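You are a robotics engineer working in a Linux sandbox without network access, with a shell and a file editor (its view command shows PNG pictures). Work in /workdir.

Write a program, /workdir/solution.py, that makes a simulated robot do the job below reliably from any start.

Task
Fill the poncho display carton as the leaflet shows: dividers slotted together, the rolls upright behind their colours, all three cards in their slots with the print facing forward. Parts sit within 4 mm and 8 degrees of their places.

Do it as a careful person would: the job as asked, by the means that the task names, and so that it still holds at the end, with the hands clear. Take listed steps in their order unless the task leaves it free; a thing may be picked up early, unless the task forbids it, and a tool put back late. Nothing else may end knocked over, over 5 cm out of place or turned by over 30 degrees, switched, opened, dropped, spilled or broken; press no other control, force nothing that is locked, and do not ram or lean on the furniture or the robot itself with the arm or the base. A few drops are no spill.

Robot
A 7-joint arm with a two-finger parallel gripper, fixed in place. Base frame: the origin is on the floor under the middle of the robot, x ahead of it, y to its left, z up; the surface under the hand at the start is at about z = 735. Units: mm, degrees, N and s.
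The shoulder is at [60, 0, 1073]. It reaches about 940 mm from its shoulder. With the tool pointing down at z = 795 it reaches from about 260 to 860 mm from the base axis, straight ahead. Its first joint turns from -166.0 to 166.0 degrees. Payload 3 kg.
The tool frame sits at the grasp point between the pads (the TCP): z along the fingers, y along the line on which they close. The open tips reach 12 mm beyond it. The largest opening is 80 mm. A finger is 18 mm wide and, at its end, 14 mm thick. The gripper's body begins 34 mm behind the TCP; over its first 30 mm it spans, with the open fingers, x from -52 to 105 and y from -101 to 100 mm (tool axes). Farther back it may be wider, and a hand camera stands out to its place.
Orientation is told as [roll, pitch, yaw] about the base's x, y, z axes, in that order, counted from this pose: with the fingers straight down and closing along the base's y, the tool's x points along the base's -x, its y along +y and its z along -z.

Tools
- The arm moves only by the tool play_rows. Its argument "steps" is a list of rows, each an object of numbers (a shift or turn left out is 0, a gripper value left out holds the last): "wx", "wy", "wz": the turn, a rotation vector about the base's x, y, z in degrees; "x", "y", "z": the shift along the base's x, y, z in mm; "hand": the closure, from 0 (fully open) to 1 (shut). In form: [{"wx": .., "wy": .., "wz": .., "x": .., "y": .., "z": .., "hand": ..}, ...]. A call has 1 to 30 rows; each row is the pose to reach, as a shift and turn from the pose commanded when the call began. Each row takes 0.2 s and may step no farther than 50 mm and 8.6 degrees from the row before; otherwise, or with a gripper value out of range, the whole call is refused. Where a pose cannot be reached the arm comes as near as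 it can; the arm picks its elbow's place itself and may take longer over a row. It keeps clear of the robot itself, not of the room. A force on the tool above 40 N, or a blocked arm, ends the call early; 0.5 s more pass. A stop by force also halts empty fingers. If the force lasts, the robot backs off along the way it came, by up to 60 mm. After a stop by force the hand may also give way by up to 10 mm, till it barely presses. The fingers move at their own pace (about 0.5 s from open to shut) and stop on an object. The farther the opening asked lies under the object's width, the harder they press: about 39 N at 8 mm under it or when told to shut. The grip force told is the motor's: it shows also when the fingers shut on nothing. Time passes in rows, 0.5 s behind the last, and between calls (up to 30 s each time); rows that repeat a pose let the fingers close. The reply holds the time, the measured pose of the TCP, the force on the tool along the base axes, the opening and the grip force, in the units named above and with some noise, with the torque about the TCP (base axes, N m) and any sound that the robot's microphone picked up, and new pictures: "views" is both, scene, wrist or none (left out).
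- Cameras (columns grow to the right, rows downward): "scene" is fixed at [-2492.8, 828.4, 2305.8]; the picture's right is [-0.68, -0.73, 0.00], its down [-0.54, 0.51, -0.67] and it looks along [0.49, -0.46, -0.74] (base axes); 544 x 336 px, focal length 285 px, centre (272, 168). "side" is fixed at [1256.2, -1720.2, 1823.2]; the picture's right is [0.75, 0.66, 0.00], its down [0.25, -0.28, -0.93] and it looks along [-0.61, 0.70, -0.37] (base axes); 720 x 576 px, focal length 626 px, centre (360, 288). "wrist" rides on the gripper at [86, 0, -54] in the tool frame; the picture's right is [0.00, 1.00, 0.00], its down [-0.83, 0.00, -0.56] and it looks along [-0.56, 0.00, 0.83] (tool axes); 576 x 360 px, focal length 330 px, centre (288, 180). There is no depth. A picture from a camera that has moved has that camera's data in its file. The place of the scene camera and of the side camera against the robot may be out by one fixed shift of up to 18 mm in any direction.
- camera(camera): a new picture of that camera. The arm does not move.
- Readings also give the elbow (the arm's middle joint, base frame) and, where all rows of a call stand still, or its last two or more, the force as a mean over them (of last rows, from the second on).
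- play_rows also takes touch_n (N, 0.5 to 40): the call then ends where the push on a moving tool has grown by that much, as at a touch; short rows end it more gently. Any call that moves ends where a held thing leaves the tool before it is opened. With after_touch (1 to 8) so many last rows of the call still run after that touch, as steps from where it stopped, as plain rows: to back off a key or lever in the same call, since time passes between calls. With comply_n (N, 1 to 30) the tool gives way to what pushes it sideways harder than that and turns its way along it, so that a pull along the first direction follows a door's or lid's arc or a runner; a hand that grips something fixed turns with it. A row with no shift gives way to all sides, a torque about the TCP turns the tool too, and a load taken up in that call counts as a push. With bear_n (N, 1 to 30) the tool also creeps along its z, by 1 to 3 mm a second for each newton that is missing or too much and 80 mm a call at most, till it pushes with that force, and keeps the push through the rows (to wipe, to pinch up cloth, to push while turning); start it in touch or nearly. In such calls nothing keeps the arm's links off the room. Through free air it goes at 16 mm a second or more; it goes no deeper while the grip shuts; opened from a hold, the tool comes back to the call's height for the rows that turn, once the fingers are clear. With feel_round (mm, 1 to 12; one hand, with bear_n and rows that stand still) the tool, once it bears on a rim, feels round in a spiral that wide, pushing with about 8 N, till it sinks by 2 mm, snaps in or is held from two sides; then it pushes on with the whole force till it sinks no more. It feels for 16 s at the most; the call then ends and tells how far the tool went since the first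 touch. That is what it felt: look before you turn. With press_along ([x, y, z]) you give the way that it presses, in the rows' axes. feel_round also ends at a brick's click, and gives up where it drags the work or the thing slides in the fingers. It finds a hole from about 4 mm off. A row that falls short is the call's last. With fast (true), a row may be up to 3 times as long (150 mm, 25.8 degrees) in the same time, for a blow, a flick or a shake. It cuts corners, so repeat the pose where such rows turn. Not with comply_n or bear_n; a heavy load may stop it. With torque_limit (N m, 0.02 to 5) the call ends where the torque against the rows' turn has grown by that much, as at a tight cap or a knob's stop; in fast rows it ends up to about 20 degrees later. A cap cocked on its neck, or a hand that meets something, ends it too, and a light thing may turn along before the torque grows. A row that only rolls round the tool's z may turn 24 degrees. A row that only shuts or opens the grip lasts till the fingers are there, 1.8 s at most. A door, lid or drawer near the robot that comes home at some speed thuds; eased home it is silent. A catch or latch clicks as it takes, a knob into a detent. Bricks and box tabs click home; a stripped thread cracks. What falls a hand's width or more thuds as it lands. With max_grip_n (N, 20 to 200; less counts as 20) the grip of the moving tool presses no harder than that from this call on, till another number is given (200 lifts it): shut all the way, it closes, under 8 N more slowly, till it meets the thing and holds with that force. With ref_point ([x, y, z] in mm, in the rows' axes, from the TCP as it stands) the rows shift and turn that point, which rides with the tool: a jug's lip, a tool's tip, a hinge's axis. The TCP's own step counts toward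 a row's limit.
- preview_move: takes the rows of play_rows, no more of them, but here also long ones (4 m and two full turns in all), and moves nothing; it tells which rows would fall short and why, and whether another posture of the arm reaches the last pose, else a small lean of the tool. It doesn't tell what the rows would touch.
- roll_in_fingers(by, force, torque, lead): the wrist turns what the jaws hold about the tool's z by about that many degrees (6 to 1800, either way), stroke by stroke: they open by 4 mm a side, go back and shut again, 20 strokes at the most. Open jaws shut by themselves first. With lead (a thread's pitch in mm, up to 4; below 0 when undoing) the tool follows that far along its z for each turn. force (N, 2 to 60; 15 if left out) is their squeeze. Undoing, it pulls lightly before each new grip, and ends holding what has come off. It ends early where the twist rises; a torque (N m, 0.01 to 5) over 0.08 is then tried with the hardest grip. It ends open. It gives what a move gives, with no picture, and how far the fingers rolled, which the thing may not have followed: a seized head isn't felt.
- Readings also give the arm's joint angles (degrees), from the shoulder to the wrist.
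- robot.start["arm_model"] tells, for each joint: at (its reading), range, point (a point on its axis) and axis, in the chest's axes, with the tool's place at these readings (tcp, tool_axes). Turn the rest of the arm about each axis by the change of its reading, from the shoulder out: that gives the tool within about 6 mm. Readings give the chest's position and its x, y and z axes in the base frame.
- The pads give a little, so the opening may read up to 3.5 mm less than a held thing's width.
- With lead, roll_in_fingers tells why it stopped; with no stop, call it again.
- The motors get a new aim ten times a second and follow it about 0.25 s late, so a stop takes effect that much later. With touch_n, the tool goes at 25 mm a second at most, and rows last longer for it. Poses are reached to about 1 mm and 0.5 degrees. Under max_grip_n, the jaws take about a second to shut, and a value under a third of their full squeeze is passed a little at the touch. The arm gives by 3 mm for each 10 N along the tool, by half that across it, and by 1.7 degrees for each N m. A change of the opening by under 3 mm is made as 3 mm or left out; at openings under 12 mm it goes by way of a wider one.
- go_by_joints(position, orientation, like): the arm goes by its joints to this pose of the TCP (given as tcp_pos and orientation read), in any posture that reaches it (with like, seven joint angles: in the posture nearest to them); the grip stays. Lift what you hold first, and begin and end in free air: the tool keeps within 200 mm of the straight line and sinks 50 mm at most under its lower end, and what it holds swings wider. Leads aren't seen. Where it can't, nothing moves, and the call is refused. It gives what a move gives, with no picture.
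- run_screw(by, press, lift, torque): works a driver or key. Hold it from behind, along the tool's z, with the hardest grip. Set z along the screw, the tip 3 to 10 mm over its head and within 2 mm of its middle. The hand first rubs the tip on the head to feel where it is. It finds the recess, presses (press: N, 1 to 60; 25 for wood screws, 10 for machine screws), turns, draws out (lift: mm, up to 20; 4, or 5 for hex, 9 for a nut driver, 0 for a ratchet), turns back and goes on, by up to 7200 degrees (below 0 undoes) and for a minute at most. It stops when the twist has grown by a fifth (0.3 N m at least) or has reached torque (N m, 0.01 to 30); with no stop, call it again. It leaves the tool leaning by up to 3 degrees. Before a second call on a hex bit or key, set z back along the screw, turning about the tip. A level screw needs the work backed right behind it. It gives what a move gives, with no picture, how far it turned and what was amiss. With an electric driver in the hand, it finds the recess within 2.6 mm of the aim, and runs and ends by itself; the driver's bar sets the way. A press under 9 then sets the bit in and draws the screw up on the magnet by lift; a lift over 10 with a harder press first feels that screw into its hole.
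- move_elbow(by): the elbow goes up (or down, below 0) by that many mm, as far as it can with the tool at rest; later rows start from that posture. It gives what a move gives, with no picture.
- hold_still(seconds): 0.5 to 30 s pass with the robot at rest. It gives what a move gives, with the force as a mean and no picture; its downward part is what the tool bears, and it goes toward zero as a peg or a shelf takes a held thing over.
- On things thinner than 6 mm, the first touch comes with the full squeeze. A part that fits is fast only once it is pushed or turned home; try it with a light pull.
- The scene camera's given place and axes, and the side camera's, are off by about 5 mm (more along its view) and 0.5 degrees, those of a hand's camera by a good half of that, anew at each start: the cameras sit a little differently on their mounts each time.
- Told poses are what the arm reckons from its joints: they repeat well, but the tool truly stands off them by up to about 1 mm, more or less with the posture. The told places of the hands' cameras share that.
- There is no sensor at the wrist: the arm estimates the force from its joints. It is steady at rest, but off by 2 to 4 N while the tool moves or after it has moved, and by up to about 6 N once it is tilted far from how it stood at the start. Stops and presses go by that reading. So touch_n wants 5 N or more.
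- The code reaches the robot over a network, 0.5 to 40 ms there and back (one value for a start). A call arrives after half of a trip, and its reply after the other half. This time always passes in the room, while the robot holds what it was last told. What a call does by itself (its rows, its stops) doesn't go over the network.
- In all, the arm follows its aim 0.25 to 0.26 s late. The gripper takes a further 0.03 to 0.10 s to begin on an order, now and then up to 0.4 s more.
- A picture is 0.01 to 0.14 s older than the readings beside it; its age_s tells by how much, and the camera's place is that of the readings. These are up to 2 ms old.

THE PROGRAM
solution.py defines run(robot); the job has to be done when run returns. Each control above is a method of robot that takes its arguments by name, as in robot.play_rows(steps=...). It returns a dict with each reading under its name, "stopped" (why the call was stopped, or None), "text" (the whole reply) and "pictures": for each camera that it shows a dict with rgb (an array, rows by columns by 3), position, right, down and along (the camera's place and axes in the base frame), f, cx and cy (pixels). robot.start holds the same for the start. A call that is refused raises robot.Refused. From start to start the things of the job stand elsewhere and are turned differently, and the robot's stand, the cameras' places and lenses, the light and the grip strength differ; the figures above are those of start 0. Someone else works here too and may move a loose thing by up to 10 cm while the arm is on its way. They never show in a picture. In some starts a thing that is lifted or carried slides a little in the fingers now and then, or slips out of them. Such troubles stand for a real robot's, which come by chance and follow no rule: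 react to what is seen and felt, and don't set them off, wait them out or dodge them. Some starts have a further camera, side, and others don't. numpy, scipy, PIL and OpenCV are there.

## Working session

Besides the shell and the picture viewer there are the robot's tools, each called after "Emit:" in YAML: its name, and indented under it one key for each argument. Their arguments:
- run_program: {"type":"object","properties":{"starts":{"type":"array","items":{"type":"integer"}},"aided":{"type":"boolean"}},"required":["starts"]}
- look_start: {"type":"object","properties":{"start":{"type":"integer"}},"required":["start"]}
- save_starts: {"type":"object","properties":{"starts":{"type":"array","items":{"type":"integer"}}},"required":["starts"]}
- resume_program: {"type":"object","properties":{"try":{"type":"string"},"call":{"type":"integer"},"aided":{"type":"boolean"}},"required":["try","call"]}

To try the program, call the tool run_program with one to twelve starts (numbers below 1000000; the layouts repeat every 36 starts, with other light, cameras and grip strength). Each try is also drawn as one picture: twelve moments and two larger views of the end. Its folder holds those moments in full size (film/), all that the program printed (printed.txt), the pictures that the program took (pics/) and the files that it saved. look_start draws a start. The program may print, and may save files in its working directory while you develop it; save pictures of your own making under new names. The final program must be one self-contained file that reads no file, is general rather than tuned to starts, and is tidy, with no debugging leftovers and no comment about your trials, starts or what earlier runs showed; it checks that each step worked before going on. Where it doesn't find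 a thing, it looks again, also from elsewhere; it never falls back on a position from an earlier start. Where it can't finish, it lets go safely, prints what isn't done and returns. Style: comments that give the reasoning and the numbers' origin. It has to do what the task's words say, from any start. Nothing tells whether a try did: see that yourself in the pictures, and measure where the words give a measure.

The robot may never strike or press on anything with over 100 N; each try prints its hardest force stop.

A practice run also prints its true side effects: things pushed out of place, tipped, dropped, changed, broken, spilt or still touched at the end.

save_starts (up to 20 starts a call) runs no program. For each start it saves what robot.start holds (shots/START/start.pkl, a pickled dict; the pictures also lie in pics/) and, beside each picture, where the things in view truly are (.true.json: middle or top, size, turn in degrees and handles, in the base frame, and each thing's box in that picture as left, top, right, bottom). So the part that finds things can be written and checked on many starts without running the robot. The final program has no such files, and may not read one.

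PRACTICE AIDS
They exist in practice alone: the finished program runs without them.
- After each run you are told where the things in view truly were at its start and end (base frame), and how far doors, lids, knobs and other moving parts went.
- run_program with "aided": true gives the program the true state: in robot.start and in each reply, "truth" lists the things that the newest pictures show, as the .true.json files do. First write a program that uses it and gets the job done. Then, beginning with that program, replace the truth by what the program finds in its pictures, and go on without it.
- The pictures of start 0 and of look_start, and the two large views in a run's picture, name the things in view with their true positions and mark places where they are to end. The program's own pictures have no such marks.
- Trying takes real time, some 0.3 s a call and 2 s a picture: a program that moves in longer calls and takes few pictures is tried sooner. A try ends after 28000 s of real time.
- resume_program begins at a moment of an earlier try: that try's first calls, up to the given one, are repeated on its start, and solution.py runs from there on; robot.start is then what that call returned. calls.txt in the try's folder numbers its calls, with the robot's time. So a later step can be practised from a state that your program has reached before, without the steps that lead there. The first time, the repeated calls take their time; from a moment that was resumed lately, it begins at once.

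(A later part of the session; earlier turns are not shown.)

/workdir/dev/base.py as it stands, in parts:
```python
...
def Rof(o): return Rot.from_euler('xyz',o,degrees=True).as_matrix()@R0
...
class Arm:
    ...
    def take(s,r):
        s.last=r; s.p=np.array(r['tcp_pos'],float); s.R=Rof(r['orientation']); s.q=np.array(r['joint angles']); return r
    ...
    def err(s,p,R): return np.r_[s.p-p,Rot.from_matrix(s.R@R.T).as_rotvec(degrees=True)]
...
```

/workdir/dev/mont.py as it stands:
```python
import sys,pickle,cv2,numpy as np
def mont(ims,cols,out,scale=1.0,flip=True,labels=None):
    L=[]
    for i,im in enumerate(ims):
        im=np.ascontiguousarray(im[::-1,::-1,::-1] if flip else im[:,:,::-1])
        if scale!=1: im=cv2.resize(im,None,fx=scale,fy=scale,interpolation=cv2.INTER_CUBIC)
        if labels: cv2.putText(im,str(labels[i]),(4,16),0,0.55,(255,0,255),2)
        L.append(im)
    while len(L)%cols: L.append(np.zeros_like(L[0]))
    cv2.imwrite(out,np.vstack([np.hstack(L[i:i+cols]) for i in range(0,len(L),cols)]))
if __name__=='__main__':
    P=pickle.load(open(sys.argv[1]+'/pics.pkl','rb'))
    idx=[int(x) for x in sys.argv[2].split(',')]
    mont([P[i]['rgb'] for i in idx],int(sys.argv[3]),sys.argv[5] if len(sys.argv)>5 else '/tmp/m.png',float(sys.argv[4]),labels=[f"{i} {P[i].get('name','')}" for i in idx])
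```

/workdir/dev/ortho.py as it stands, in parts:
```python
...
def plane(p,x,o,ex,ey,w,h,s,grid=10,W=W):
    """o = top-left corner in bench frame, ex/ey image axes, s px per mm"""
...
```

Emit:
run_program:
  starts: [18]

```text
start 18: the program ran to its end; ended at 78 s after 94 calls; force stops 0; side effects: none; picture: runs/007_start18/film.png
truly, at the start (base frame, mm): long divider middle [131.0, 449.0, 774.0], turned -45.0 degrees; long divider middle [161.0, 479.0, 774.0], turned -45.0 degrees; short divider middle [192.0, 510.0, 774.0], turned -45.0 degrees; short divider middle [222.0, 540.0, 774.0], turned -45.0 degrees; short divider middle [252.0, 571.0, 774.0], turned -45.0 degrees; yellow poncho roll middle [581.0, -3.0, 796.0], turned -139.0 degrees; yellow poncho roll middle [642.0, 187.0, 796.0], turned -51.0 degrees; yellow poncho roll middle [468.0, 129.0, 796.0], turned -70.0 degrees; red poncho roll middle [653.0, 56.0, 796.0], turned 75.0 degrees; red poncho roll middle [700.0, 245.0, 796.0], turned -50.0 degrees; red poncho roll middle [526.0, 187.0, 796.0], turned -69.0 degrees; blue poncho roll middle [700.0, 129.0, 796.0], turned -34.0 degrees; blue poncho roll middle [526.0, 71.0, 796.0], turned -53.0 degrees; blue poncho roll middle [584.0, 245.0, 796.0], turned -68.0 degrees; green poncho roll middle [758.0, 187.0, 796.0], turned -33.0 degrees; green poncho roll middle [584.0, 129.0, 796.0], turned -52.0 degrees
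truly, at the end (base frame, mm): long divider middle [453.0, 383.0, 778.0], turned -45.0 degrees; long divider middle [161.0, 480.0, 774.0], turned -45.0 degrees; short divider middle [192.0, 510.0, 774.0], turned -45.0 degrees; short divider middle [222.0, 540.0, 774.0], turned -45.0 degrees; short divider middle [253.0, 571.0, 774.0], turned -45.0 degrees; yellow poncho roll middle [581.0, -3.0, 796.0], turned -139.0 degrees; yellow poncho roll middle [642.0, 187.0, 796.0], turned -51.0 degrees; yellow poncho roll middle [468.0, 129.0, 796.0], turned -70.0 degrees; red poncho roll middle [653.0, 56.0, 796.0], turned 75.0 degrees; red poncho roll middle [700.0, 245.0, 796.0], turned -50.0 degrees; red poncho roll middle [526.0, 187.0, 796.0], turned -69.0 degrees; blue poncho roll middle [700.0, 129.0, 796.0], turned -34.0 degrees; blue poncho roll middle [526.0, 71.0, 796.0], turned -53.0 degrees; blue poncho roll middle [584.0, 245.0, 796.0], turned -68.0 degrees; green poncho roll middle [758.0, 187.0, 796.0], turned -33.0 degrees; green poncho roll middle [584.0, 129.0, 796.0], turned -52.0 degrees
.5 ] [-0.4  0.2 -0.4] F [-0.85  0.42 -0.1 ] T [0.02 0.16 0.01] w 22.4 0.0 None None
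short3 -4 pos [577.71 225.   836.1 ] e [-0.29  0.    1.1 ] [ 0.  -0.5  0.1] F [-0.07 -0.92 -0.3 ] T [0.28 0.13 0.19] w 22.4 0.1 None None
short3 -4 pos [577.85 225.28 824.7 ] e [-0.15  0.28 -0.3 ] [0.1 0.  0.1] F [ 1.06 -0.64  1.2 ] T [ 0.23  0.27 -0.01] w 22.4 0.1 None None
short3 -4 pos [578.13 224.58 814.6 ] e [ 0.13 -0.42 -0.4 ] [0.1 0.  0.1] F [-0.07 -0.78 -1.  ] T [ 0.09  0.11 -0.06] w 22.4 0.1 None None
short3 -4 pos [577.78 224.51 805.  ] e [-0.22 -0.49  0.  ] [0.1 0.  0.1] F [-0.42 -0.28  0.2 ] T [0.08 0.19 0.02] w 22.4 0.0 None None
short3 -4 pos [578.06 225.5  797.4 ] e [0.06 0.5  0.4 ] [-0.3  0.2 -0.4] F [ 0.07 -0.49 -0.1 ] T [0.19 0.11 0.06] w 22.4 0.1 None None
pic 11 short3 [249.3 568.1 797.5] [0.1, 0.3, 134.6] [ 67.9  33.6   3.6 115.4  -4.3  31.4 -60.1]
 pos [577.92 225.07 849.6 ] e [-0.08  0.07 -0.4 ] [0.1 0.1 0.1] F [0.   0.14 0.  ] T [0.18 0.12 0.13] w 22.4 0.1 None None
 pos [582.44 225.35 850.1 ] e [0.44 0.35 0.1 ] [0.1 0.1 0.1] F [-0.64  0.07 -0.4 ] T [ 0.23 -0.    0.1 ] w 22.4 0.0 None None
   fine pos [582.3  225.21 850.1 ] e [0.3  0.21 0.1 ] [0.1 0.  0.1] F [-0.49  0.21 -0.5 ] T [0.21 0.03 0.09] w 22.4 0.1 None None
   fine pos [581.31 224.08 850.  ] e [-0.69 -0.92  0.  ] [0.1 0.1 0.1] F [-0.35  0.35 -0.1 ] T [0.13 0.06 0.12] w 22.4 0.1 None None
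short3 0 pos [581.74 225.35 834.8 ] e [-0.26  0.35 -0.2 ] [-0.3 -0.2 -0.3] F [0.35 0.49 0.1 ] T [0.07 0.01 0.12] w 22.4 0.1 None None
short3 0 pos [581.88 225.78 825.1 ] e [-0.12  0.78  0.1 ] [-0.3 -0.2 -0.3] F [-0.07  0.07  0.3 ] T [0.22 0.22 0.18] w 22.4 0.1 None None
short3 0 pos [582.23 224.29 815.  ] e [ 0.23 -0.71  0.  ] [0.3 0.2 0.2] F [ 0.14 -0.42 -0.4 ] T [0.07 0.37 0.11] w 22.4 0.0 None None
short3 0 pos [581.74 224.93 805.  ] e [-0.26 -0.07  0.  ] [0.3 0.1 0.2] F [ 0.35 -0.07  0.3 ] T [0.11 0.26 0.17] w 22.4 0.1 None None
short3 0 pos [582.02 224.65 797.2 ] e [ 0.02 -0.35  0.2 ] [-0.3 -0.1 -0.2] F [ 0.14 -0.71  0.5 ] T [0.23 0.17 0.27] w 22.4 0.1 None None
pic 12 short3 [252.6 570.5 797.4] [-0.2, 0.3, 134.8] [ 68.5  33.8   2.8 115.   -3.7  31.3 -60.9]
 pos [581.81 225.43 849.9 ] e [-0.19  0.43 -0.1 ] [-0.1  0.2 -0.2] F [ 0.42 -0.99 -0.5 ] T [0.15 0.15 0.09] w 22.4 0.0 None None
 pos [582.37 224.58 949.9 ] e [ 0.37 -0.42 -0.1 ] [0.  0.  0.4] F [-0.99 -0.85 -0.5 ] T [ 0.23 -0.03  0.05] w 22.4 0.1 None None
pic 13 end [252.6 570.6 949.7] [0.0, 0.0, 135.4] [ 65.7  17.4   5.9 114.4  -2.3  48.4 -62.5]
```

```bash
cd /workdir; cat runs/007_start18/printed.txt | grep -v chest | head -100 | cut -c1-200; python3 dev/mont.py runs/007_start18 0,1,2,3,4,5,6,7,8,9,10,12 3 1.1 /tmp/m1.png
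```

```text
 pos [ 449.79  189.86 1000.1 ] e [-0.21 -0.14  0.1 ] [-0.2  0.1  0.2] F [-0.85  0.85  0.6 ] T [0.17 0.2  0.17] w 19.6 0.1 None None
time_s: 5.3
tcp_pos: [183.8, 452.6, 1000.1]
orientation: [0.1, 0.2, 134.9]
contact_force: [0.3, -0.8, 0.3]
torque: [0.01, 0.27, 0.07]
gripper_width: 19.6
grip_force: 0.1
joint angles: [71.9, -7.9, 2.8, 139.0, 0.4, 49.1, -60.5]
elbow: [68.0, 37.0, 1397.0]
 pos [409.91 190.71 830.3 ] e [-0.09  0.71  0.3 ] [ 0.2 -0.  -0. ] F [ 0.42 -0.42  0.2 ] T [0.18 0.24 0.03] w 19.6 0.1 None None
   fine pos [410.48 189.01 829.9 ] e [ 0.48 -0.99 -0.1 ] [ 0.2  0.1 -0.1] F [-0.28  0.    0.6 ] T [ 0.06  0.08 -0.01] w 19.6 0.1 None None
   fine pos [410.05 189.72 829.9 ] e [ 0.05 -0.28 -0.1 ] [-0.2 -0.2  0.3] F [-0.28  0.28  0.4 ] T [0.06 0.08 0.03] w 19.6 0.1 None None
pic 0 above [155.8 424.1 829.9] [-0.2, 0.2, 135.3] [ 72.   10.3   4.8 149.7  -3.2  20.1 -55.6]
 pos [409.49 190.57 795.5 ] e [-0.51  0.57 -0.5 ] [-0.2 -0.1 -0.2] F [0.07 0.21 0.8 ] T [-0.04  0.18  0.11] w 19.6 0.1 None None
   fine pos [410.19 190.57 795.7 ] e [ 0.19  0.57 -0.3 ] [0.3 0.1 0.2] F [ 0.07 -0.64  0.2 ] T [0.08 0.18 0.16] w 19.6 0.0 None None
   fine pos [410.12 189.22 796.6 ] e [ 0.12 -0.78  0.6 ] [-0.2  0.2 -0.3] F [-0.21 -0.64  0.3 ] T [0.06 0.11 0.15] w 19.6 0.0 None None
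pic 1 around [155.7 424.3 796.7] [0.2, 0.1, 134.8] [ 71.9  16.4   4.4 148.6  -4.6  15.4 -54.2]
shut pos [410.12 189.93 796.7 ] e [ 0.12 -0.07  0.7 ] [-0.1  0.2 -0.1] F [-0.71 -0.99  3.7 ] T [0.03 0.08 0.15] w 2.4 26.6 None None
pic 2 held [155.7 424.3 796.7] [-0.1, 0.0, 135.1] [ 72.   16.4   4.3 148.7  -5.   14.9 -54.1]
time_s: 15.0
tcp_pos: [155.7, 424.3, 796.7]
orientation: [-0.1, 0.0, 135.1]
contact_force: [0.3, -0.9, 3.6]
mean force: [0.23, -1.17, 3.25]
torque: [-0.19, -0.09, 0.15]
gripper_width: 2.4
grip_force: 25.6
joint angles: [72.0, 16.4, 4.3, 148.7, -5.0, 14.9, -54.1]
elbow: [105.8, 162.0, 1352.9]
lean2 pos [411.39 189.79 796.8 ] e [-0.21 -0.21  0.8 ] [ 0.  -0.2  0.1] F [-1.91 -0.92  5.7 ] T [0.24 0.14 0.12] w 2.4 26.0 None None
lean4 pos [412.88 189.72 796.4 ] e [-0.33 -0.28  0.4 ] [ 0.  0. -0.] F [-1.41 -1.56  5.1 ] T [0.06 0.21 0.07] w 2.4 25.4 None None
lean6 pos [413.02 189.72 796.5 ] e [-1.79 -0.28  0.5 ] [ 0.  -0.6  0.1] F [-6.58 -4.03  9.5 ] T [-0.18 -0.06  0.01] w 2.4 26.1 None None
lean8 pos [413.37 189.79 796.3 ] e [-3.03 -0.21  0.3 ] [-0.1  0.5 -0. ] F [-18.03  -3.61  14.3 ] T [ 0.25 -0.15  0.11] w 3.1 26.1 None None
lean0 pos [412.74 189.86 796.5 ] e [ 2.74 -0.14  0.5 ] [ 0.   1.2 -0.1] F [-10.96  -4.45  13.3 ] T [0.19 0.47 0.18] w 2.8 26.4 None None
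lean-4 pos [408.35 190.28 796.6 ] e [1.56 0.28 0.6 ] [-0.  -0.4 -0. ] F [-4.6  -4.03 12.9 ] T [0.08 0.42 0.04] w 2.6 25.7 None None
lean-6 pos [406.94 190.14 796.6 ] e [1.75 0.14 0.6 ] [-0.  -0.2 -0. ] F [ 0.21 -4.17 10.6 ] T [0.5  0.42 0.1 ] w 2.6 25.9 None None
lean0 pos [410.62 190.28 796.4 ] e [0.62 0.28 0.4 ] [-0.  -0.6 -0. ] F [ 0.42 -2.26 12.9 ] T [-0.08  0.29 -0.14] w 2.5 25.9 None None
pic 3 held [155.7 424.9 796.4] [-0.6, 0.0, 135.0] [ 70.9  16.5   5.1 148.8  -6.9  14.5 -52.4]
lift pos [408.78 189.58 895.7 ] e [-1.22 -0.42 -4.3 ] [0.2 0.1 0. ] F [ 0.35 -0.78  0.1 ] T [ 0.09  0.15 -0.03] w 2.4 25.8 None None
pic 4 lifted [154.9 423.2 895.2] [0.1, -0.2, 135.0] [ 67.7  -0.8   9.7 150.    0.7  30.7 -58.2]
 pos [591.57 -85.56 899.7 ] e [ 0.07 -0.56 -0.3 ] [-0.2  0.  -0.2] F [-0.14 -0.85 -0.2 ] T [0.37 0.17 0.01] w 2.4 26.0 None None
   fine pos [591.57 -84.43 900.2 ] e [0.07 0.57 0.2 ] [ 0.2 -0.2  0.2] F [ 0.42 -0.42  0.2 ] T [ 0.2   0.21 -0.07] w 2.4 26.0 None None
   fine pos [591.92 -84.5  900.3 ] e [0.42 0.5  0.3 ] [-0.1  0.5 -0.3] F [ 0.21 -0.49  0.1 ] T [0.16 0.21 0.05] w 2.4 26.0 None None
   fine pos [591.07 -85.49 899.5 ] e [-0.43 -0.49 -0.5 ] [-0.3 -0.   0.2] F [ 0.49 -0.78  0.  ] T [0.15 0.23 0.07] w 2.4 25.8 None None
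pic 5 over [478.4 357.6 899.5] [0.0, 0.3, 135.2] [ 48.7  14.9  -8.1 127.1   3.   38.1 -96.7]
 pos [591.57 -86.27 865.  ] e [ 0.07 -1.27  0.  ] [ 0.2 -0.3  0.2] F [ 0.07 -0.21  0.7 ] T [ 0.23  0.17 -0.04] w 2.4 26.0 None None
   fine pos [591.42 -83.86 864.9 ] e [-0.08  1.14 -0.1 ] [ 0.2 -0.2 -0.3] F [-0.21  0.49 -0.1 ] T [ 0.11  0.11 -0.02] w 2.4 25.8 None None
   fine pos [591.14 -84.99 864.6 ] e [-0.36  0.01 -0.4 ] [-0.1  0.5  0.2] F [-0.21  0.92  0.7 ] T [0.08 0.16 0.08] w 2.4 25.9 None None
   fine pos [591.92 -85.49 865.9 ] e [ 0.42 -0.49  0.9 ] [ 0.2 -0.2 -0.3] F [-0.28  0.    0.6 ] T [0.15 0.05 0.1 ] w 2.4 25.8 None None
pic 6 over2 [478.8 358.4 865.7] [-0.2, 0.0, 134.9] [ 47.9  19.   -7.1 127.3   4.2  33.8 -97.2]
in pos [591.71 -85.14 854.7 ] e [ 0.21 -0.14 -0.3 ] [-0.  -0.2 -0.2] F [-0.07 -0.07 -0.3 ] T [0.14 0.04 0.01] w 2.4 26.0 None None
in pos [591.57 -85.14 850.  ] e [ 0.07 -0.14  0.  ] [0.2 0.3 0.3] F [-0.28 -0.14 -0.1 ] T [0.22 0.15 0.08] w 2.4 25.6 None None
in pos [590.93 -84.92 845.2 ] e [-0.57  0.08  0.2 ] [-0.  -0.1 -0.2] F [-0.14 -0.14  0.9 ] T [0.09 0.08 0.19] w 2.4 25.7 None None
in pos [591.99 -84.85 829.9 ] e [ 0.49  0.15 -0.1 ] [-0.  -0.1 -0.1] F [-0.42  0.14  0.3 ] T [0.16 0.09 0.17] w 2.4 26.0 None None
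in pos [590.72 -85.84 810.1 ] e [-0.78 -0.84  0.1 ] [-0.3 -0.   0.1] F [-1.06 -0.35  1.  ] T [ 0.23 -0.   -0.17] w 2.4 26.1 None None
in pos [591.99 -85.14 802.  ] e [ 0.49 -0.14  0.  ] [ 0.2 -0.1  0.1] F [-0.57  0.14  1.3 ] T [ 0.12  0.09 -0.1 ] w 2.4 25.9 None None
in pos [591.49 -84.64 800.7 ] e [-0.01  0.36  1.7 ] [ 0.  -0.1  0.1] F [-0.64 -0.64  4.8 ] T [ 0.44 -0.   -0.01] w 2.4 26.0 None None
STOP stopped in row 1: the force on the tool changed by as much as was asked; the commanded pose now lies on the row's line, as far along as the tool got
in pos [591.85 -84.85 800.8 ] e [0.35 0.15 3.8 ] [0.  0.  0.1] F [ 0.14 -0.14  1.5 ] T [ 0.22  0.12 -0.07] w 2.4 26.5 stopped in row 1: the force on the tool changed by as much as was asked; the comma
pic 7 in [477.6 358.2 800.7] [0.0, 0.0, 135.1] [ 46.1  27.5  -5.  126.4   5.1  26.3 -98. ]
open pos [592.13 -84.57 798.6 ] e [ 0.63  0.43 -0.4 ] [0.  0.  0.1] F [-0.49 -0.49  1.1 ] T [0.12 0.09 0.08] w 12.4 0.1 None None
pic 8 open [478.5 358.9 798.7] [0.0, 0.0, 135.1] [ 46.   27.9  -4.9 126.1   5.2  26.2 -98.1]
 pos [590.36 -85.63 899.6 ] e [-1.14 -0.63 -0.4 ] [0.  0.  0.1] F [0.49 0.21 0.2 ] T [-0.1   0.2   0.05] w 12.4 0.0 None None
pic 9 after [478.4 357.2 899.6] [0.0, 0.0, 135.1] [ 45.9  14.8  -5.4 127.2   2.2  38.1 -96.1]
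 pos [569.93 225.14 929.9 ] e [-0.07  0.14 -0.1 ] [-0.2  0.  -0.5] F [ 0.71 -0.85  0.2 ] T [0.16 0.28 0.  ] w 22.4 0.1 None None
 pos [574.38 224.79 850.5 ] e [ 0.38 -0.21  0.5 ] [0.1 0.4 0.1] F [-0.35 -0.07  0.  ] T [0.19 0.15 0.01] w 22.4 0.2 None None
   fine pos [574.1  224.51 850.4 ] e [ 0.1  -0.49  0.4 ] [-0.1 -0.1  0.1] F [-0.42  0.    0.2 ] T [0.21 0.16 0.03] w 22.4 0.0 None None
   fine pos [574.45 225.57 849.7 ] e [ 0.45  0.57 -0.3 ] [-0.1 -0.   0.1] F [-0.64  0.21  0.5 ] T [0.16 0.11 0.03] w 22.4 0.2 None None
short3 -8 pos [573.46 224.86 834.9 ] e [-0.54 -0.14 -0.1 ] [-0.1 -0.   0.1] F [ 1.06 -0.21  0.1 ] T [0.17 0.35 0.12] w 22.4 0.1 None None
short3 -8 pos [574.03 225.43 824.7 ] e [ 0.03  0.43 -0.3 ] [ 0.2 -0.1 -0.2] F [-0.71 -0.42  0.5 ] T [ 0.23  0.16 -0.01] w 22.4 0.0 None None
short3 -8 pos [573.89 224.58 815.3 ] e [-0.11 -0.42  0.3 ] [ 0.2 -0.1 -0.2] F [-0.   -0.99  0.7 ] T [ 0.27  0.21 -0.02] w 22.4 0.0 None None
short3 -8 pos [574.38 225.07 805.2 ] e [0.38 0.07 0.2 ] [-0.3  0.1  0.3] F [-0.14 -0.14  0.7 ] T [ 0.05  0.13 -0.01] w 22.4 0.1 None None
short3 -8 pos [573.53 225.5  797.3 ] e [-0.47  0.5   0.3 ] [ 0.2 -0.1 -0.2] F [-0.21 -0.64  0.2 ] T [0.11 0.12 0.04] w 22.4 0.0 None None
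pic 10 short3 [246.1 564.9 797.3] [-0.1, -0.2, 134.8] [ 68.7  32.9   3.  116.7  -2.9  30.2 -61.1]
 pos [574.17 224.29 849.  ] e [ 0.17 -0.71 -1.  ] [0.1 0.2 0.2] F [-0.28 -0.28 -0.5 ] T [ 0.18  0.05 -0.14] w 22.4 0.1 None None
 pos [578.55 225.43 850.6 ] e [0.55 0.43 0.6 ] [0.1 0.  0.1] F [-0.35 -0.49  0.2 ] T [0.08 0.16 0.  ] w 22.4 0.0 None None
   fine pos [577.71 225.57 849.7 ] e [-0.29  0.57 -0.3 ] [0.1 0.  0.1] F [-0.57 -0.57 -0.6 ] T [0.11 0.16 0.  ] w 22.4 0.1 None None
   fine pos [578.48 224.36 849.5 ] e [ 0.48 -0.64 -0.5 ] [-0.4  0.2 -0.4] F [-0.85  0.42 -0.1 ] T [0.02 0.16 0.01] w 22.4 0.0 None None
short3 -4 pos [577.71 225.   836.1 ] e [-0.29  0.    1.1 ] [ 0.  -0.5  0.1] F [-0.07 -0.92 -0.3 ] T [0.28 0.13 0.19] w 22.4 0.1 None None
short3 -4 pos [577.85 225.28 824.7 ] e [-0.15  0.28 -0.3 ] [0.1 0.  0.1] F [ 1.06 -0.64  1.2 ] T [ 0.23  0.27 -0.01] w 22.4 0.1 None None
short3 -4 pos [578.13 224.58 814.6 ] e [ 0.13 -0.42 -0.4 ] [0.1 0.  0.1] F [-0.07 -0.78 -1.  ] T [ 0.09  0.11 -0.06] w 22.4 0.1 None None
short3 -4 pos [577.78 224.51 805.  ] e [-0.22 -0.49  0.  ] [0.1 0.  0.1] F [-0.42 -0.28  0.2 ] T [0.08 0.19 0.02] w 22.4 0.0 None None
short3 -4 pos [578.06 225.5  797.4 ] e [0.06 0.5  0.4 ] [-0.3  0.2 -0.4] F [ 0.07 -0.49 -0.1 ] T [0.19 0.11 0.06] w 22.4 0.1 None None
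pic 11 short3 [249.3 568.1 797.5] [0.1, 0.3, 134.6] [ 67.9  33.6   3.6 115.4  -4.3  31.4 -60.1]
 pos [577.92 225.07 849.6 ] e [-0.08  0.07 -0.4 ] [0.1 0.1 0.1] F [0.   0.14 0.  ] T [0.18 0.12 0.13] w 22.4 0.1 None None
 pos [582.44 225.35 850.1 ] e [0.44 0.35 0.1 ] [0.1 0.1 0.1] F [-0.64  0.07 -0.4 ] T [ 0.23 -0.    0.1 ] w 22.4 0.0 None None
   fine pos [582.3  225.21 850.1 ] e [0.3  0.21 0.1 ] [0.1 0.  0.1] F [-0.49  0.21 -0.5 ] T [0.21 0.03 0.09] w 22.4 0.1 None None
   fine pos [581.31 224.08 850.  ] e [-0.69 -0.92  0.  ] [0.1 0.1 0.1] F [-0.35  0.35 -0.1 ] T [0.13 0.06 0.12] w 22.4 0.1 None None
short3 0 pos [581.74 225.35 834.8 ] e [-0.26  0.35 -0.2 ] [-0.3 -0.2 -0.3] F [0.35 0.49 0.1 ] T [0.07 0.01 0.12] w 22.4 0.1 None None
short3 0 pos [581.88 225.78 825.1 ] e [-0.12  0.78  0.1 ] [-0.3 -0.2 -0.3] F [-0.07  0.07  0.3 ] T [0.22 0.22 0.18] w 22.4 0.1 None None
short3 0 pos [582.23 224.29 815.  ] e [ 0.23 -0.71  0.  ] [0.3 0.2 0.2] F [ 0.14 -0.42 -0.4 ] T [0.07 0.37 0.11] w 22.4 0.0 None None
short3 0 pos [581.74 224.93 805.  ] e [-0.26 -0.07  0.  ] [0.3 0.1 0.2] F [ 0.35 -0.07  0.3 ] T [0.11 0.26 0.17] w 22.4 0.1 None None
short3 0 pos [582.02 224.65 797.2 ] e [ 0.02 -0.35  0.2 ] [-0.3 -0.1 -0.2] F [ 0.14 -0.71  0.5 ] T [0.23 0.17 0.27] w 22.4 0.1 None None
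pic 12 short3 [252.6 570.5 797.4] [-0.2, 0.3, 134.8] [ 68.5  33.8   2.8 115.   -3.7  31.3 -60.9]
 pos [581.81 225.43 849.9 ] e [-0.19  0.43 -0.1 ] [-0.1  0.2 -0.2] F [ 0.42 -0.99 -0.5 ] T [0.15 0.15 0.09] w 22.4 0.0 None None
 pos [582.37 224.58 949.9 ] e [ 0.37 -0.42 -0.1 ] [0.  0.  0.4] F [-0.99 -0.85 -0.5 ] T [ 0.23 -0.03  0.05] w 22.4 0.1 None None
pic 13 end [252.6 570.6 949.7] [0.0, 0.0, 135.4] [ 65.7  17.4   5.9 114.4  -2.3  48.4 -62.5]
```

View /tmp/m1.png

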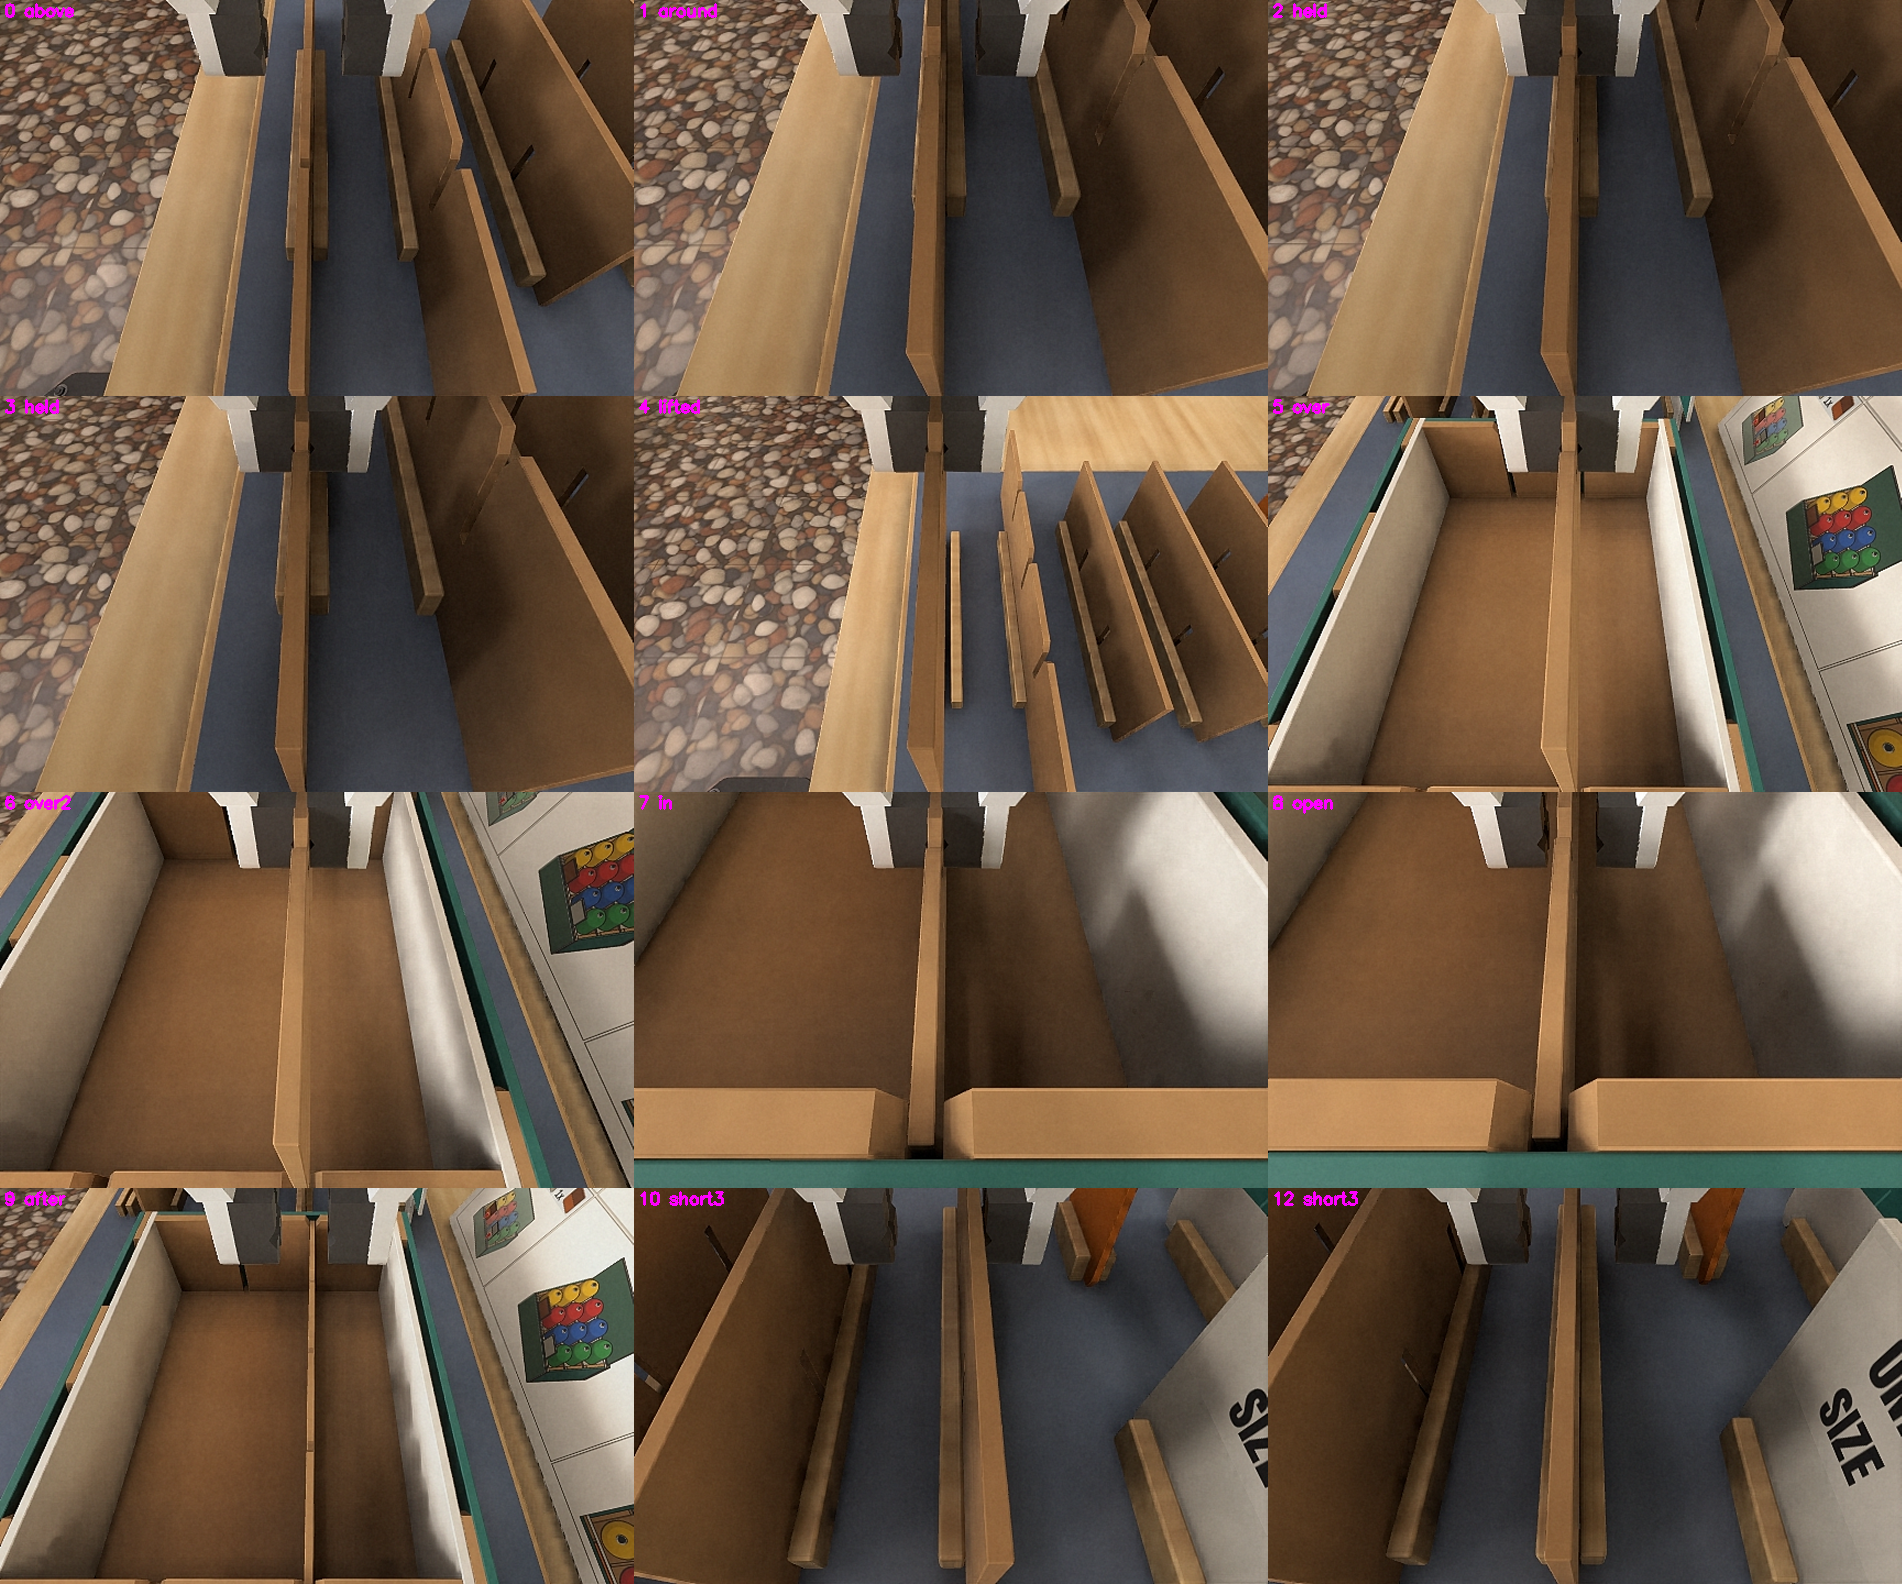

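```bash
cd /workdir; cat > /tmp/b.py <<'E'
import sys; sys.path.insert(0,'dev')
from ortho import *
P=pickle.load(open('runs/007_start18/pics.pkl','rb')); x=np.load('runs/006_start18/cal.npy')
Q=pickle.load(open('runs/006_start18/pics.pkl','rb'))
a=plane(P[13],x,(690,300,868),(0,-1,0),(-1,0,0),190,25,8)
b=plane(Q[20],x,(690,300,868),(0,-1,0),(-1,0,0),190,25,8)
c=plane(Q[16],x,(690,300,868),(0,-1,0),(-1,0,0),190,25,8)
cv2.imwrite('/tmp/m2.png',np.vstack([a,b,c,np.hstack([cv2.resize(P[i]['rgb'][::-1,::-1,::-1],(760,475)) for i in (11,13)])]))
E
python3 /tmp/b.py; ls runs/007_start18/film
```

```text
00_0s.png
01_5s.png
02_17s.png
03_22s.png
04_28s.png
05_39s.png
06_45s.png
07_56s.png
08_61s.png
09_67s.png
10_78s.png
11_78s.png
```

View /tmp/m2.png

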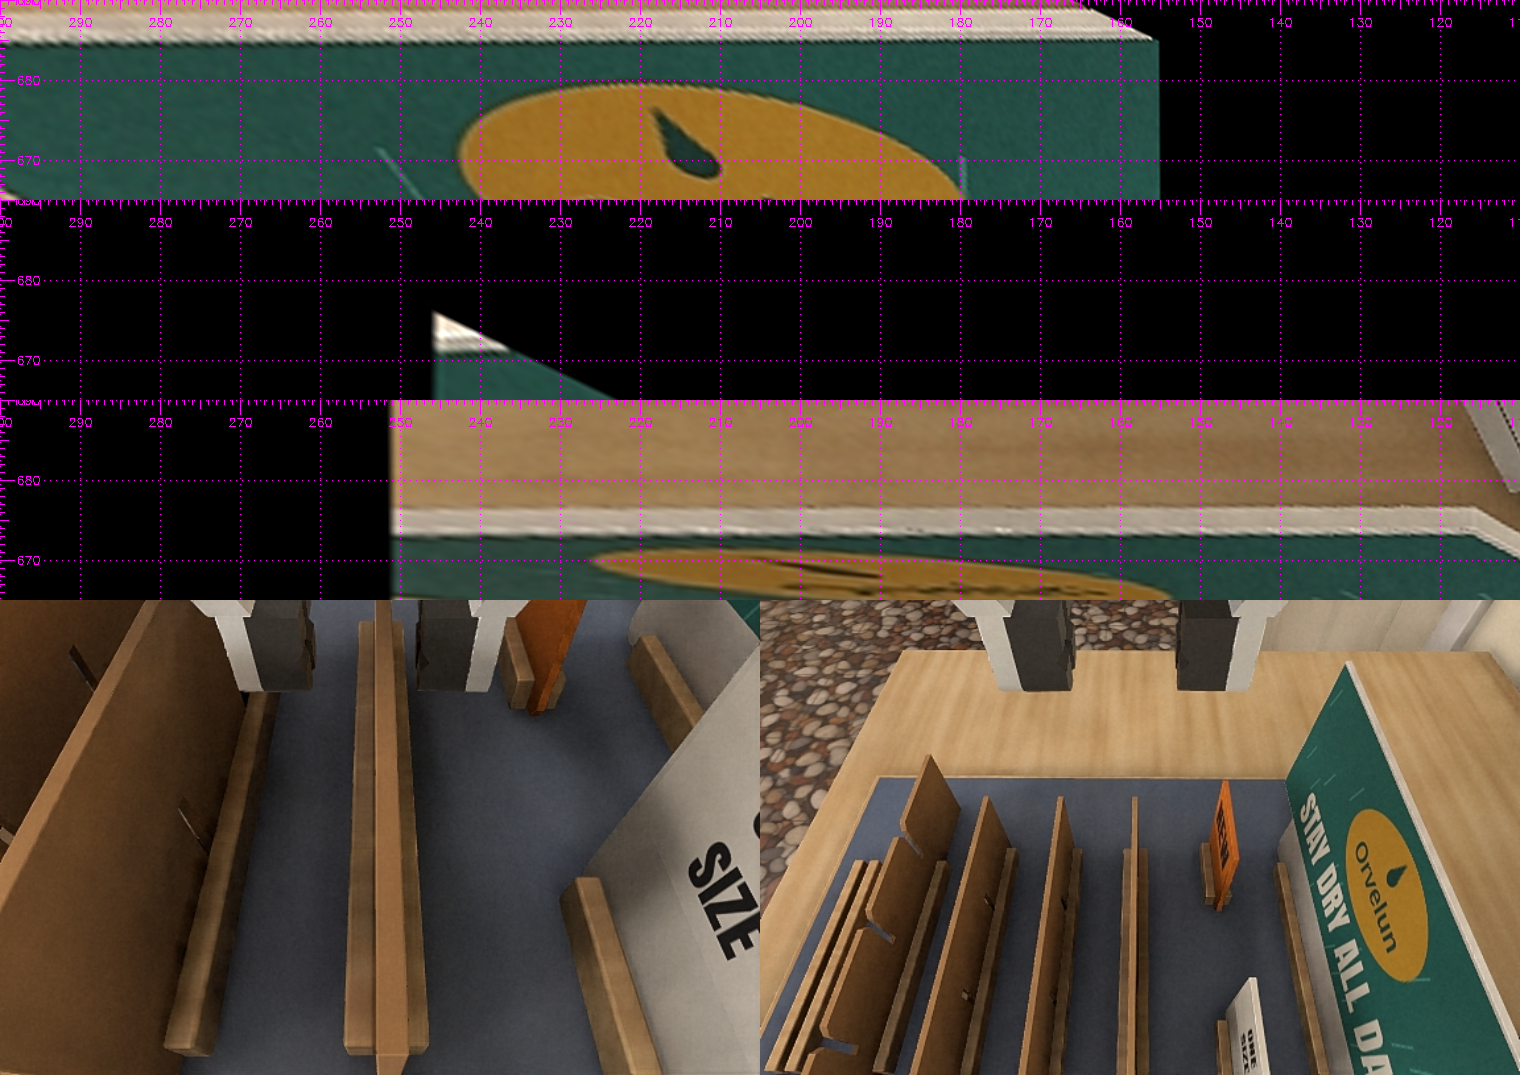

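```bash
cd /workdir; cat dev/base.py > solution.py; cat >> solution.py <<'E'
def run(robot):
    A=Arm(robot)
    W=Rot.from_euler('z',45,degrees=True).as_matrix()
    p0=W@[620,-40,930]; R0_=W@Rof([0,0,90])
    A.take(robot.go_by_joints(position=list(p0),orientation=[0,0,135],like=[45,15,0,120,0,45,-90]))
    A.take(robot.hold_still(seconds=1))
    log=[]
    c=np.zeros(6)
    def step(d,tag,n=1,still=0,**kw):
        nonlocal c
        d=np.array(d,float); a=W@d[:3]; b=W@d[3:]
        rows=[dict(zip(('x','y','z','wx','wy','wz'),map(float,np.r_[a,b]*min(1,(i+1)/n)))) for i in range(n+still)]
        A.take(robot.play_rows(steps=rows,**kw)); c=c+d
        e=A.err(p0,R0_); m=np.r_[e[:3]@W,e[3:]@W]
        print(tag,'cmd',c,'lag',m-c,'q',A.q,'t',A.last['time_s'])
    for k in range(3): step([0]*6,'zero')
    for ax,s in ((0,.25),(1,.25),(5,.1)):
        for sg in [1]*7+[-1]*10+[1]*3:
            d=np.zeros(6); d[ax]=s*sg; step(d,f'ax{ax}')
    for k in range(3):
        step([0,0,20,0,0,0],'up',2); step([0,0,-17,0,0,0],'down',2); step([0,0,-3,0,0,0],'down'); step([0,0,0,0,0,0],'zero',still=3)
    for k in range(6):
        step([0,0,-3,0,0,0],'touchdown',touch_n=8)
    for k in range(3):
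        step([10,0,0,0,0,0],'side');step([-10,0,0,0,0,0],'side')
        step([0,0,0,0,3,0],'rot');step([0,0,0,0,-3,0],'rot')
E
```

```text
(no output)
```

Emit:
run_program:
  starts: [18]

```text
start 18: the program ran to its end; ended at 75 s after 95 calls; force stops 0; side effects: none; picture: runs/008_start18/film.png
truly, at the start (base frame, mm): long divider middle [131.0, 449.0, 774.0], turned -45.0 degrees; long divider middle [161.0, 479.0, 774.0], turned -45.0 degrees; short divider middle [192.0, 510.0, 774.0], turned -45.0 degrees; short divider middle [222.0, 540.0, 774.0], turned -45.0 degrees; short divider middle [252.0, 571.0, 774.0], turned -45.0 degrees; yellow poncho roll middle [581.0, -3.0, 796.0], turned -139.0 degrees; yellow poncho roll middle [642.0, 187.0, 796.0], turned -51.0 degrees; yellow poncho roll middle [468.0, 129.0, 796.0], turned -70.0 degrees; red poncho roll middle [653.0, 56.0, 796.0], turned 75.0 degrees; red poncho roll middle [700.0, 245.0, 796.0], turned -50.0 degrees; red poncho roll middle [526.0, 187.0, 796.0], turned -69.0 degrees; blue poncho roll middle [700.0, 129.0, 796.0], turned -34.0 degrees; blue poncho roll middle [526.0, 71.0, 796.0], turned -53.0 degrees; blue poncho roll middle [584.0, 245.0, 796.0], turned -68.0 degrees; green poncho roll middle [758.0, 187.0, 796.0], turned -33.0 degrees; green poncho roll middle [584.0, 129.0, 796.0], turned -52.0 degrees
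truly, at the end (base frame, mm): long divider middle [131.0, 449.0, 774.0], turned -45.0 degrees; long divider middle [161.0, 479.0, 774.0], turned -45.0 degrees; short divider middle [192.0, 510.0, 774.0], turned -45.0 degrees; short divider middle [222.0, 540.0, 774.0], turned -45.0 degrees; short divider middle [252.0, 571.0, 774.0], turned -45.0 degrees; yellow poncho roll middle [581.0, -3.0, 796.0], turned -139.0 degrees; yellow poncho roll middle [642.0, 187.0, 796.0], turned -51.0 degrees; yellow poncho roll middle [468.0, 129.0, 796.0], turned -70.0 degrees; red poncho roll middle [653.0, 56.0, 796.0], turned 75.0 degrees; red poncho roll middle [700.0, 245.0, 796.0], turned -50.0 degrees; red poncho roll middle [526.0, 187.0, 796.0], turned -69.0 degrees; blue poncho roll middle [700.0, 129.0, 796.0], turned -34.0 degrees; blue poncho roll middle [526.0, 71.0, 796.0], turned -53.0 degrees; blue poncho roll middle [584.0, 245.0, 796.0], turned -68.0 degrees; green poncho roll middle [758.0, 187.0, 796.0], turned -33.0 degrees; green poncho roll middle [584.0, 129.0, 796.0], turned -52.0 degrees
8  15.3  -2.6 120.7   1.1  43.9 -90.6] t 62.6
touchdown cmd [ 0.  0. -3.  0.  0.  0.] lag [-0.29 -0.16 -0.1   0.1  -0.   -0.  ] q [ 47.7  15.6  -2.6 120.8   1.1  43.5 -90.6] t 63.3
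touchdown cmd [ 0.  0. -6.  0.  0.  0.] lag [-0.22 -0.38 -0.5   0.1  -0.   -0.  ] q [ 47.7  16.   -2.5 120.9   1.1  43.1 -90.6] t 64.0
touchdown cmd [ 0.  0. -9.  0.  0.  0.] lag [-0.08 -0.09  0.    0.1  -0.   -0.  ] q [ 47.7  16.2  -2.5 120.9   1.1  42.8 -90.6] t 64.7
touchdown cmd [  0.   0. -12.   0.   0.   0.] lag [-0.15 -0.31 -0.1   0.1  -0.   -0.  ] q [ 47.6  16.6  -2.5 120.9   1.1  42.5 -90.6] t 65.4
touchdown cmd [  0.   0. -15.   0.   0.   0.] lag [-0.08 -0.23 -0.2   0.1  -0.   -0.  ] q [ 47.6  16.9  -2.4 121.    1.2  42.1 -90.6] t 66.1
touchdown cmd [  0.   0. -18.   0.   0.   0.] lag [ 0.42 -0.45 -0.2   0.1  -0.   -0.  ] q [ 47.5  17.2  -2.4 121.    1.2  41.7 -90.6] t 66.8
side cmd [ 10.   0. -18.   0.   0.   0.] lag [ 0.39 -0.23 -0.2   0.1  -0.   -0.  ] q [ 47.4  18.7  -2.3 118.8   1.2  42.5 -90.7] t 67.5
side cmd [  0.   0. -18.   0.   0.   0.] lag [-0.22  0.19  0.4   0.1  -0.1  -0.  ] q [ 47.4  17.1  -2.2 121.2   1.1  41.6 -90.5] t 68.2
rot cmd [  0.   0. -18.   0.   3.   0.] lag [ 0.34  0.19  0.3   0.   -0.   -0.  ] q [ 47.4  18.3  -2.2 118.5   0.9  46.2 -90.4] t 69.0
rot cmd [  0.   0. -18.   0.   0.   0.] lag [-0.65  0.47  0.4  -0.    0.1   0.1 ] q [ 47.3  17.1  -2.1 121.1   0.9  41.9 -90.4] t 69.7
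side cmd [ 10.   0. -18.   0.   0.   0.] lag [-0.32  0.05 -0.5  -0.    0.1   0.1 ] q [ 47.2  18.7  -2.  118.8   0.9  42.7 -90.4] t 70.4
side cmd [  0.   0. -18.   0.   0.   0.] lag [ 0.06  0.33 -0.3  -0.1  -0.    0.1 ] q [ 47.2  17.2  -2.  121.    0.8  41.8 -90.3] t 71.1
rot cmd [  0.   0. -18.   0.   3.   0.] lag [-0.15  0.26  0.5  -0.   -0.    0.1 ] q [ 47.1  18.3  -1.9 118.5   0.8  46.3 -90.4] t 71.8
rot cmd [  0.   0. -18.   0.   0.   0.] lag [-0.36  0.33  0.5  -0.1   0.2   0.1 ] q [ 47.1  17.2  -1.8 120.9   0.7  42.1 -90.3] t 72.5
side cmd [ 10.   0. -18.   0.   0.   0.] lag [ 0.03 -0.31 -0.4  -0.    0.3   0.1 ] q [ 46.9  18.8  -1.7 118.6   0.8  43.  -90.4] t 73.2
side cmd [  0.   0. -18.   0.   0.   0.] lag [ 0.13  0.4  -0.4  -0.1   0.2   0.1 ] q [ 46.9  17.3  -1.7 120.9   0.7  42.  -90.2] t 73.9
rot cmd [  0.   0. -18.   0.   3.   0.] lag [ 0.2   0.05 -0.2  -0.    0.1   0.1 ] q [ 46.8  18.4  -1.6 118.4   0.7  46.3 -90.3] t 74.6
rot cmd [  0.   0. -18.   0.   0.   0.] lag [-0.15  0.12  0.1   0.1   0.1   0.  ] q [ 46.7  17.2  -1.5 121.1   0.8  41.9 -90.4] t 75.3
```

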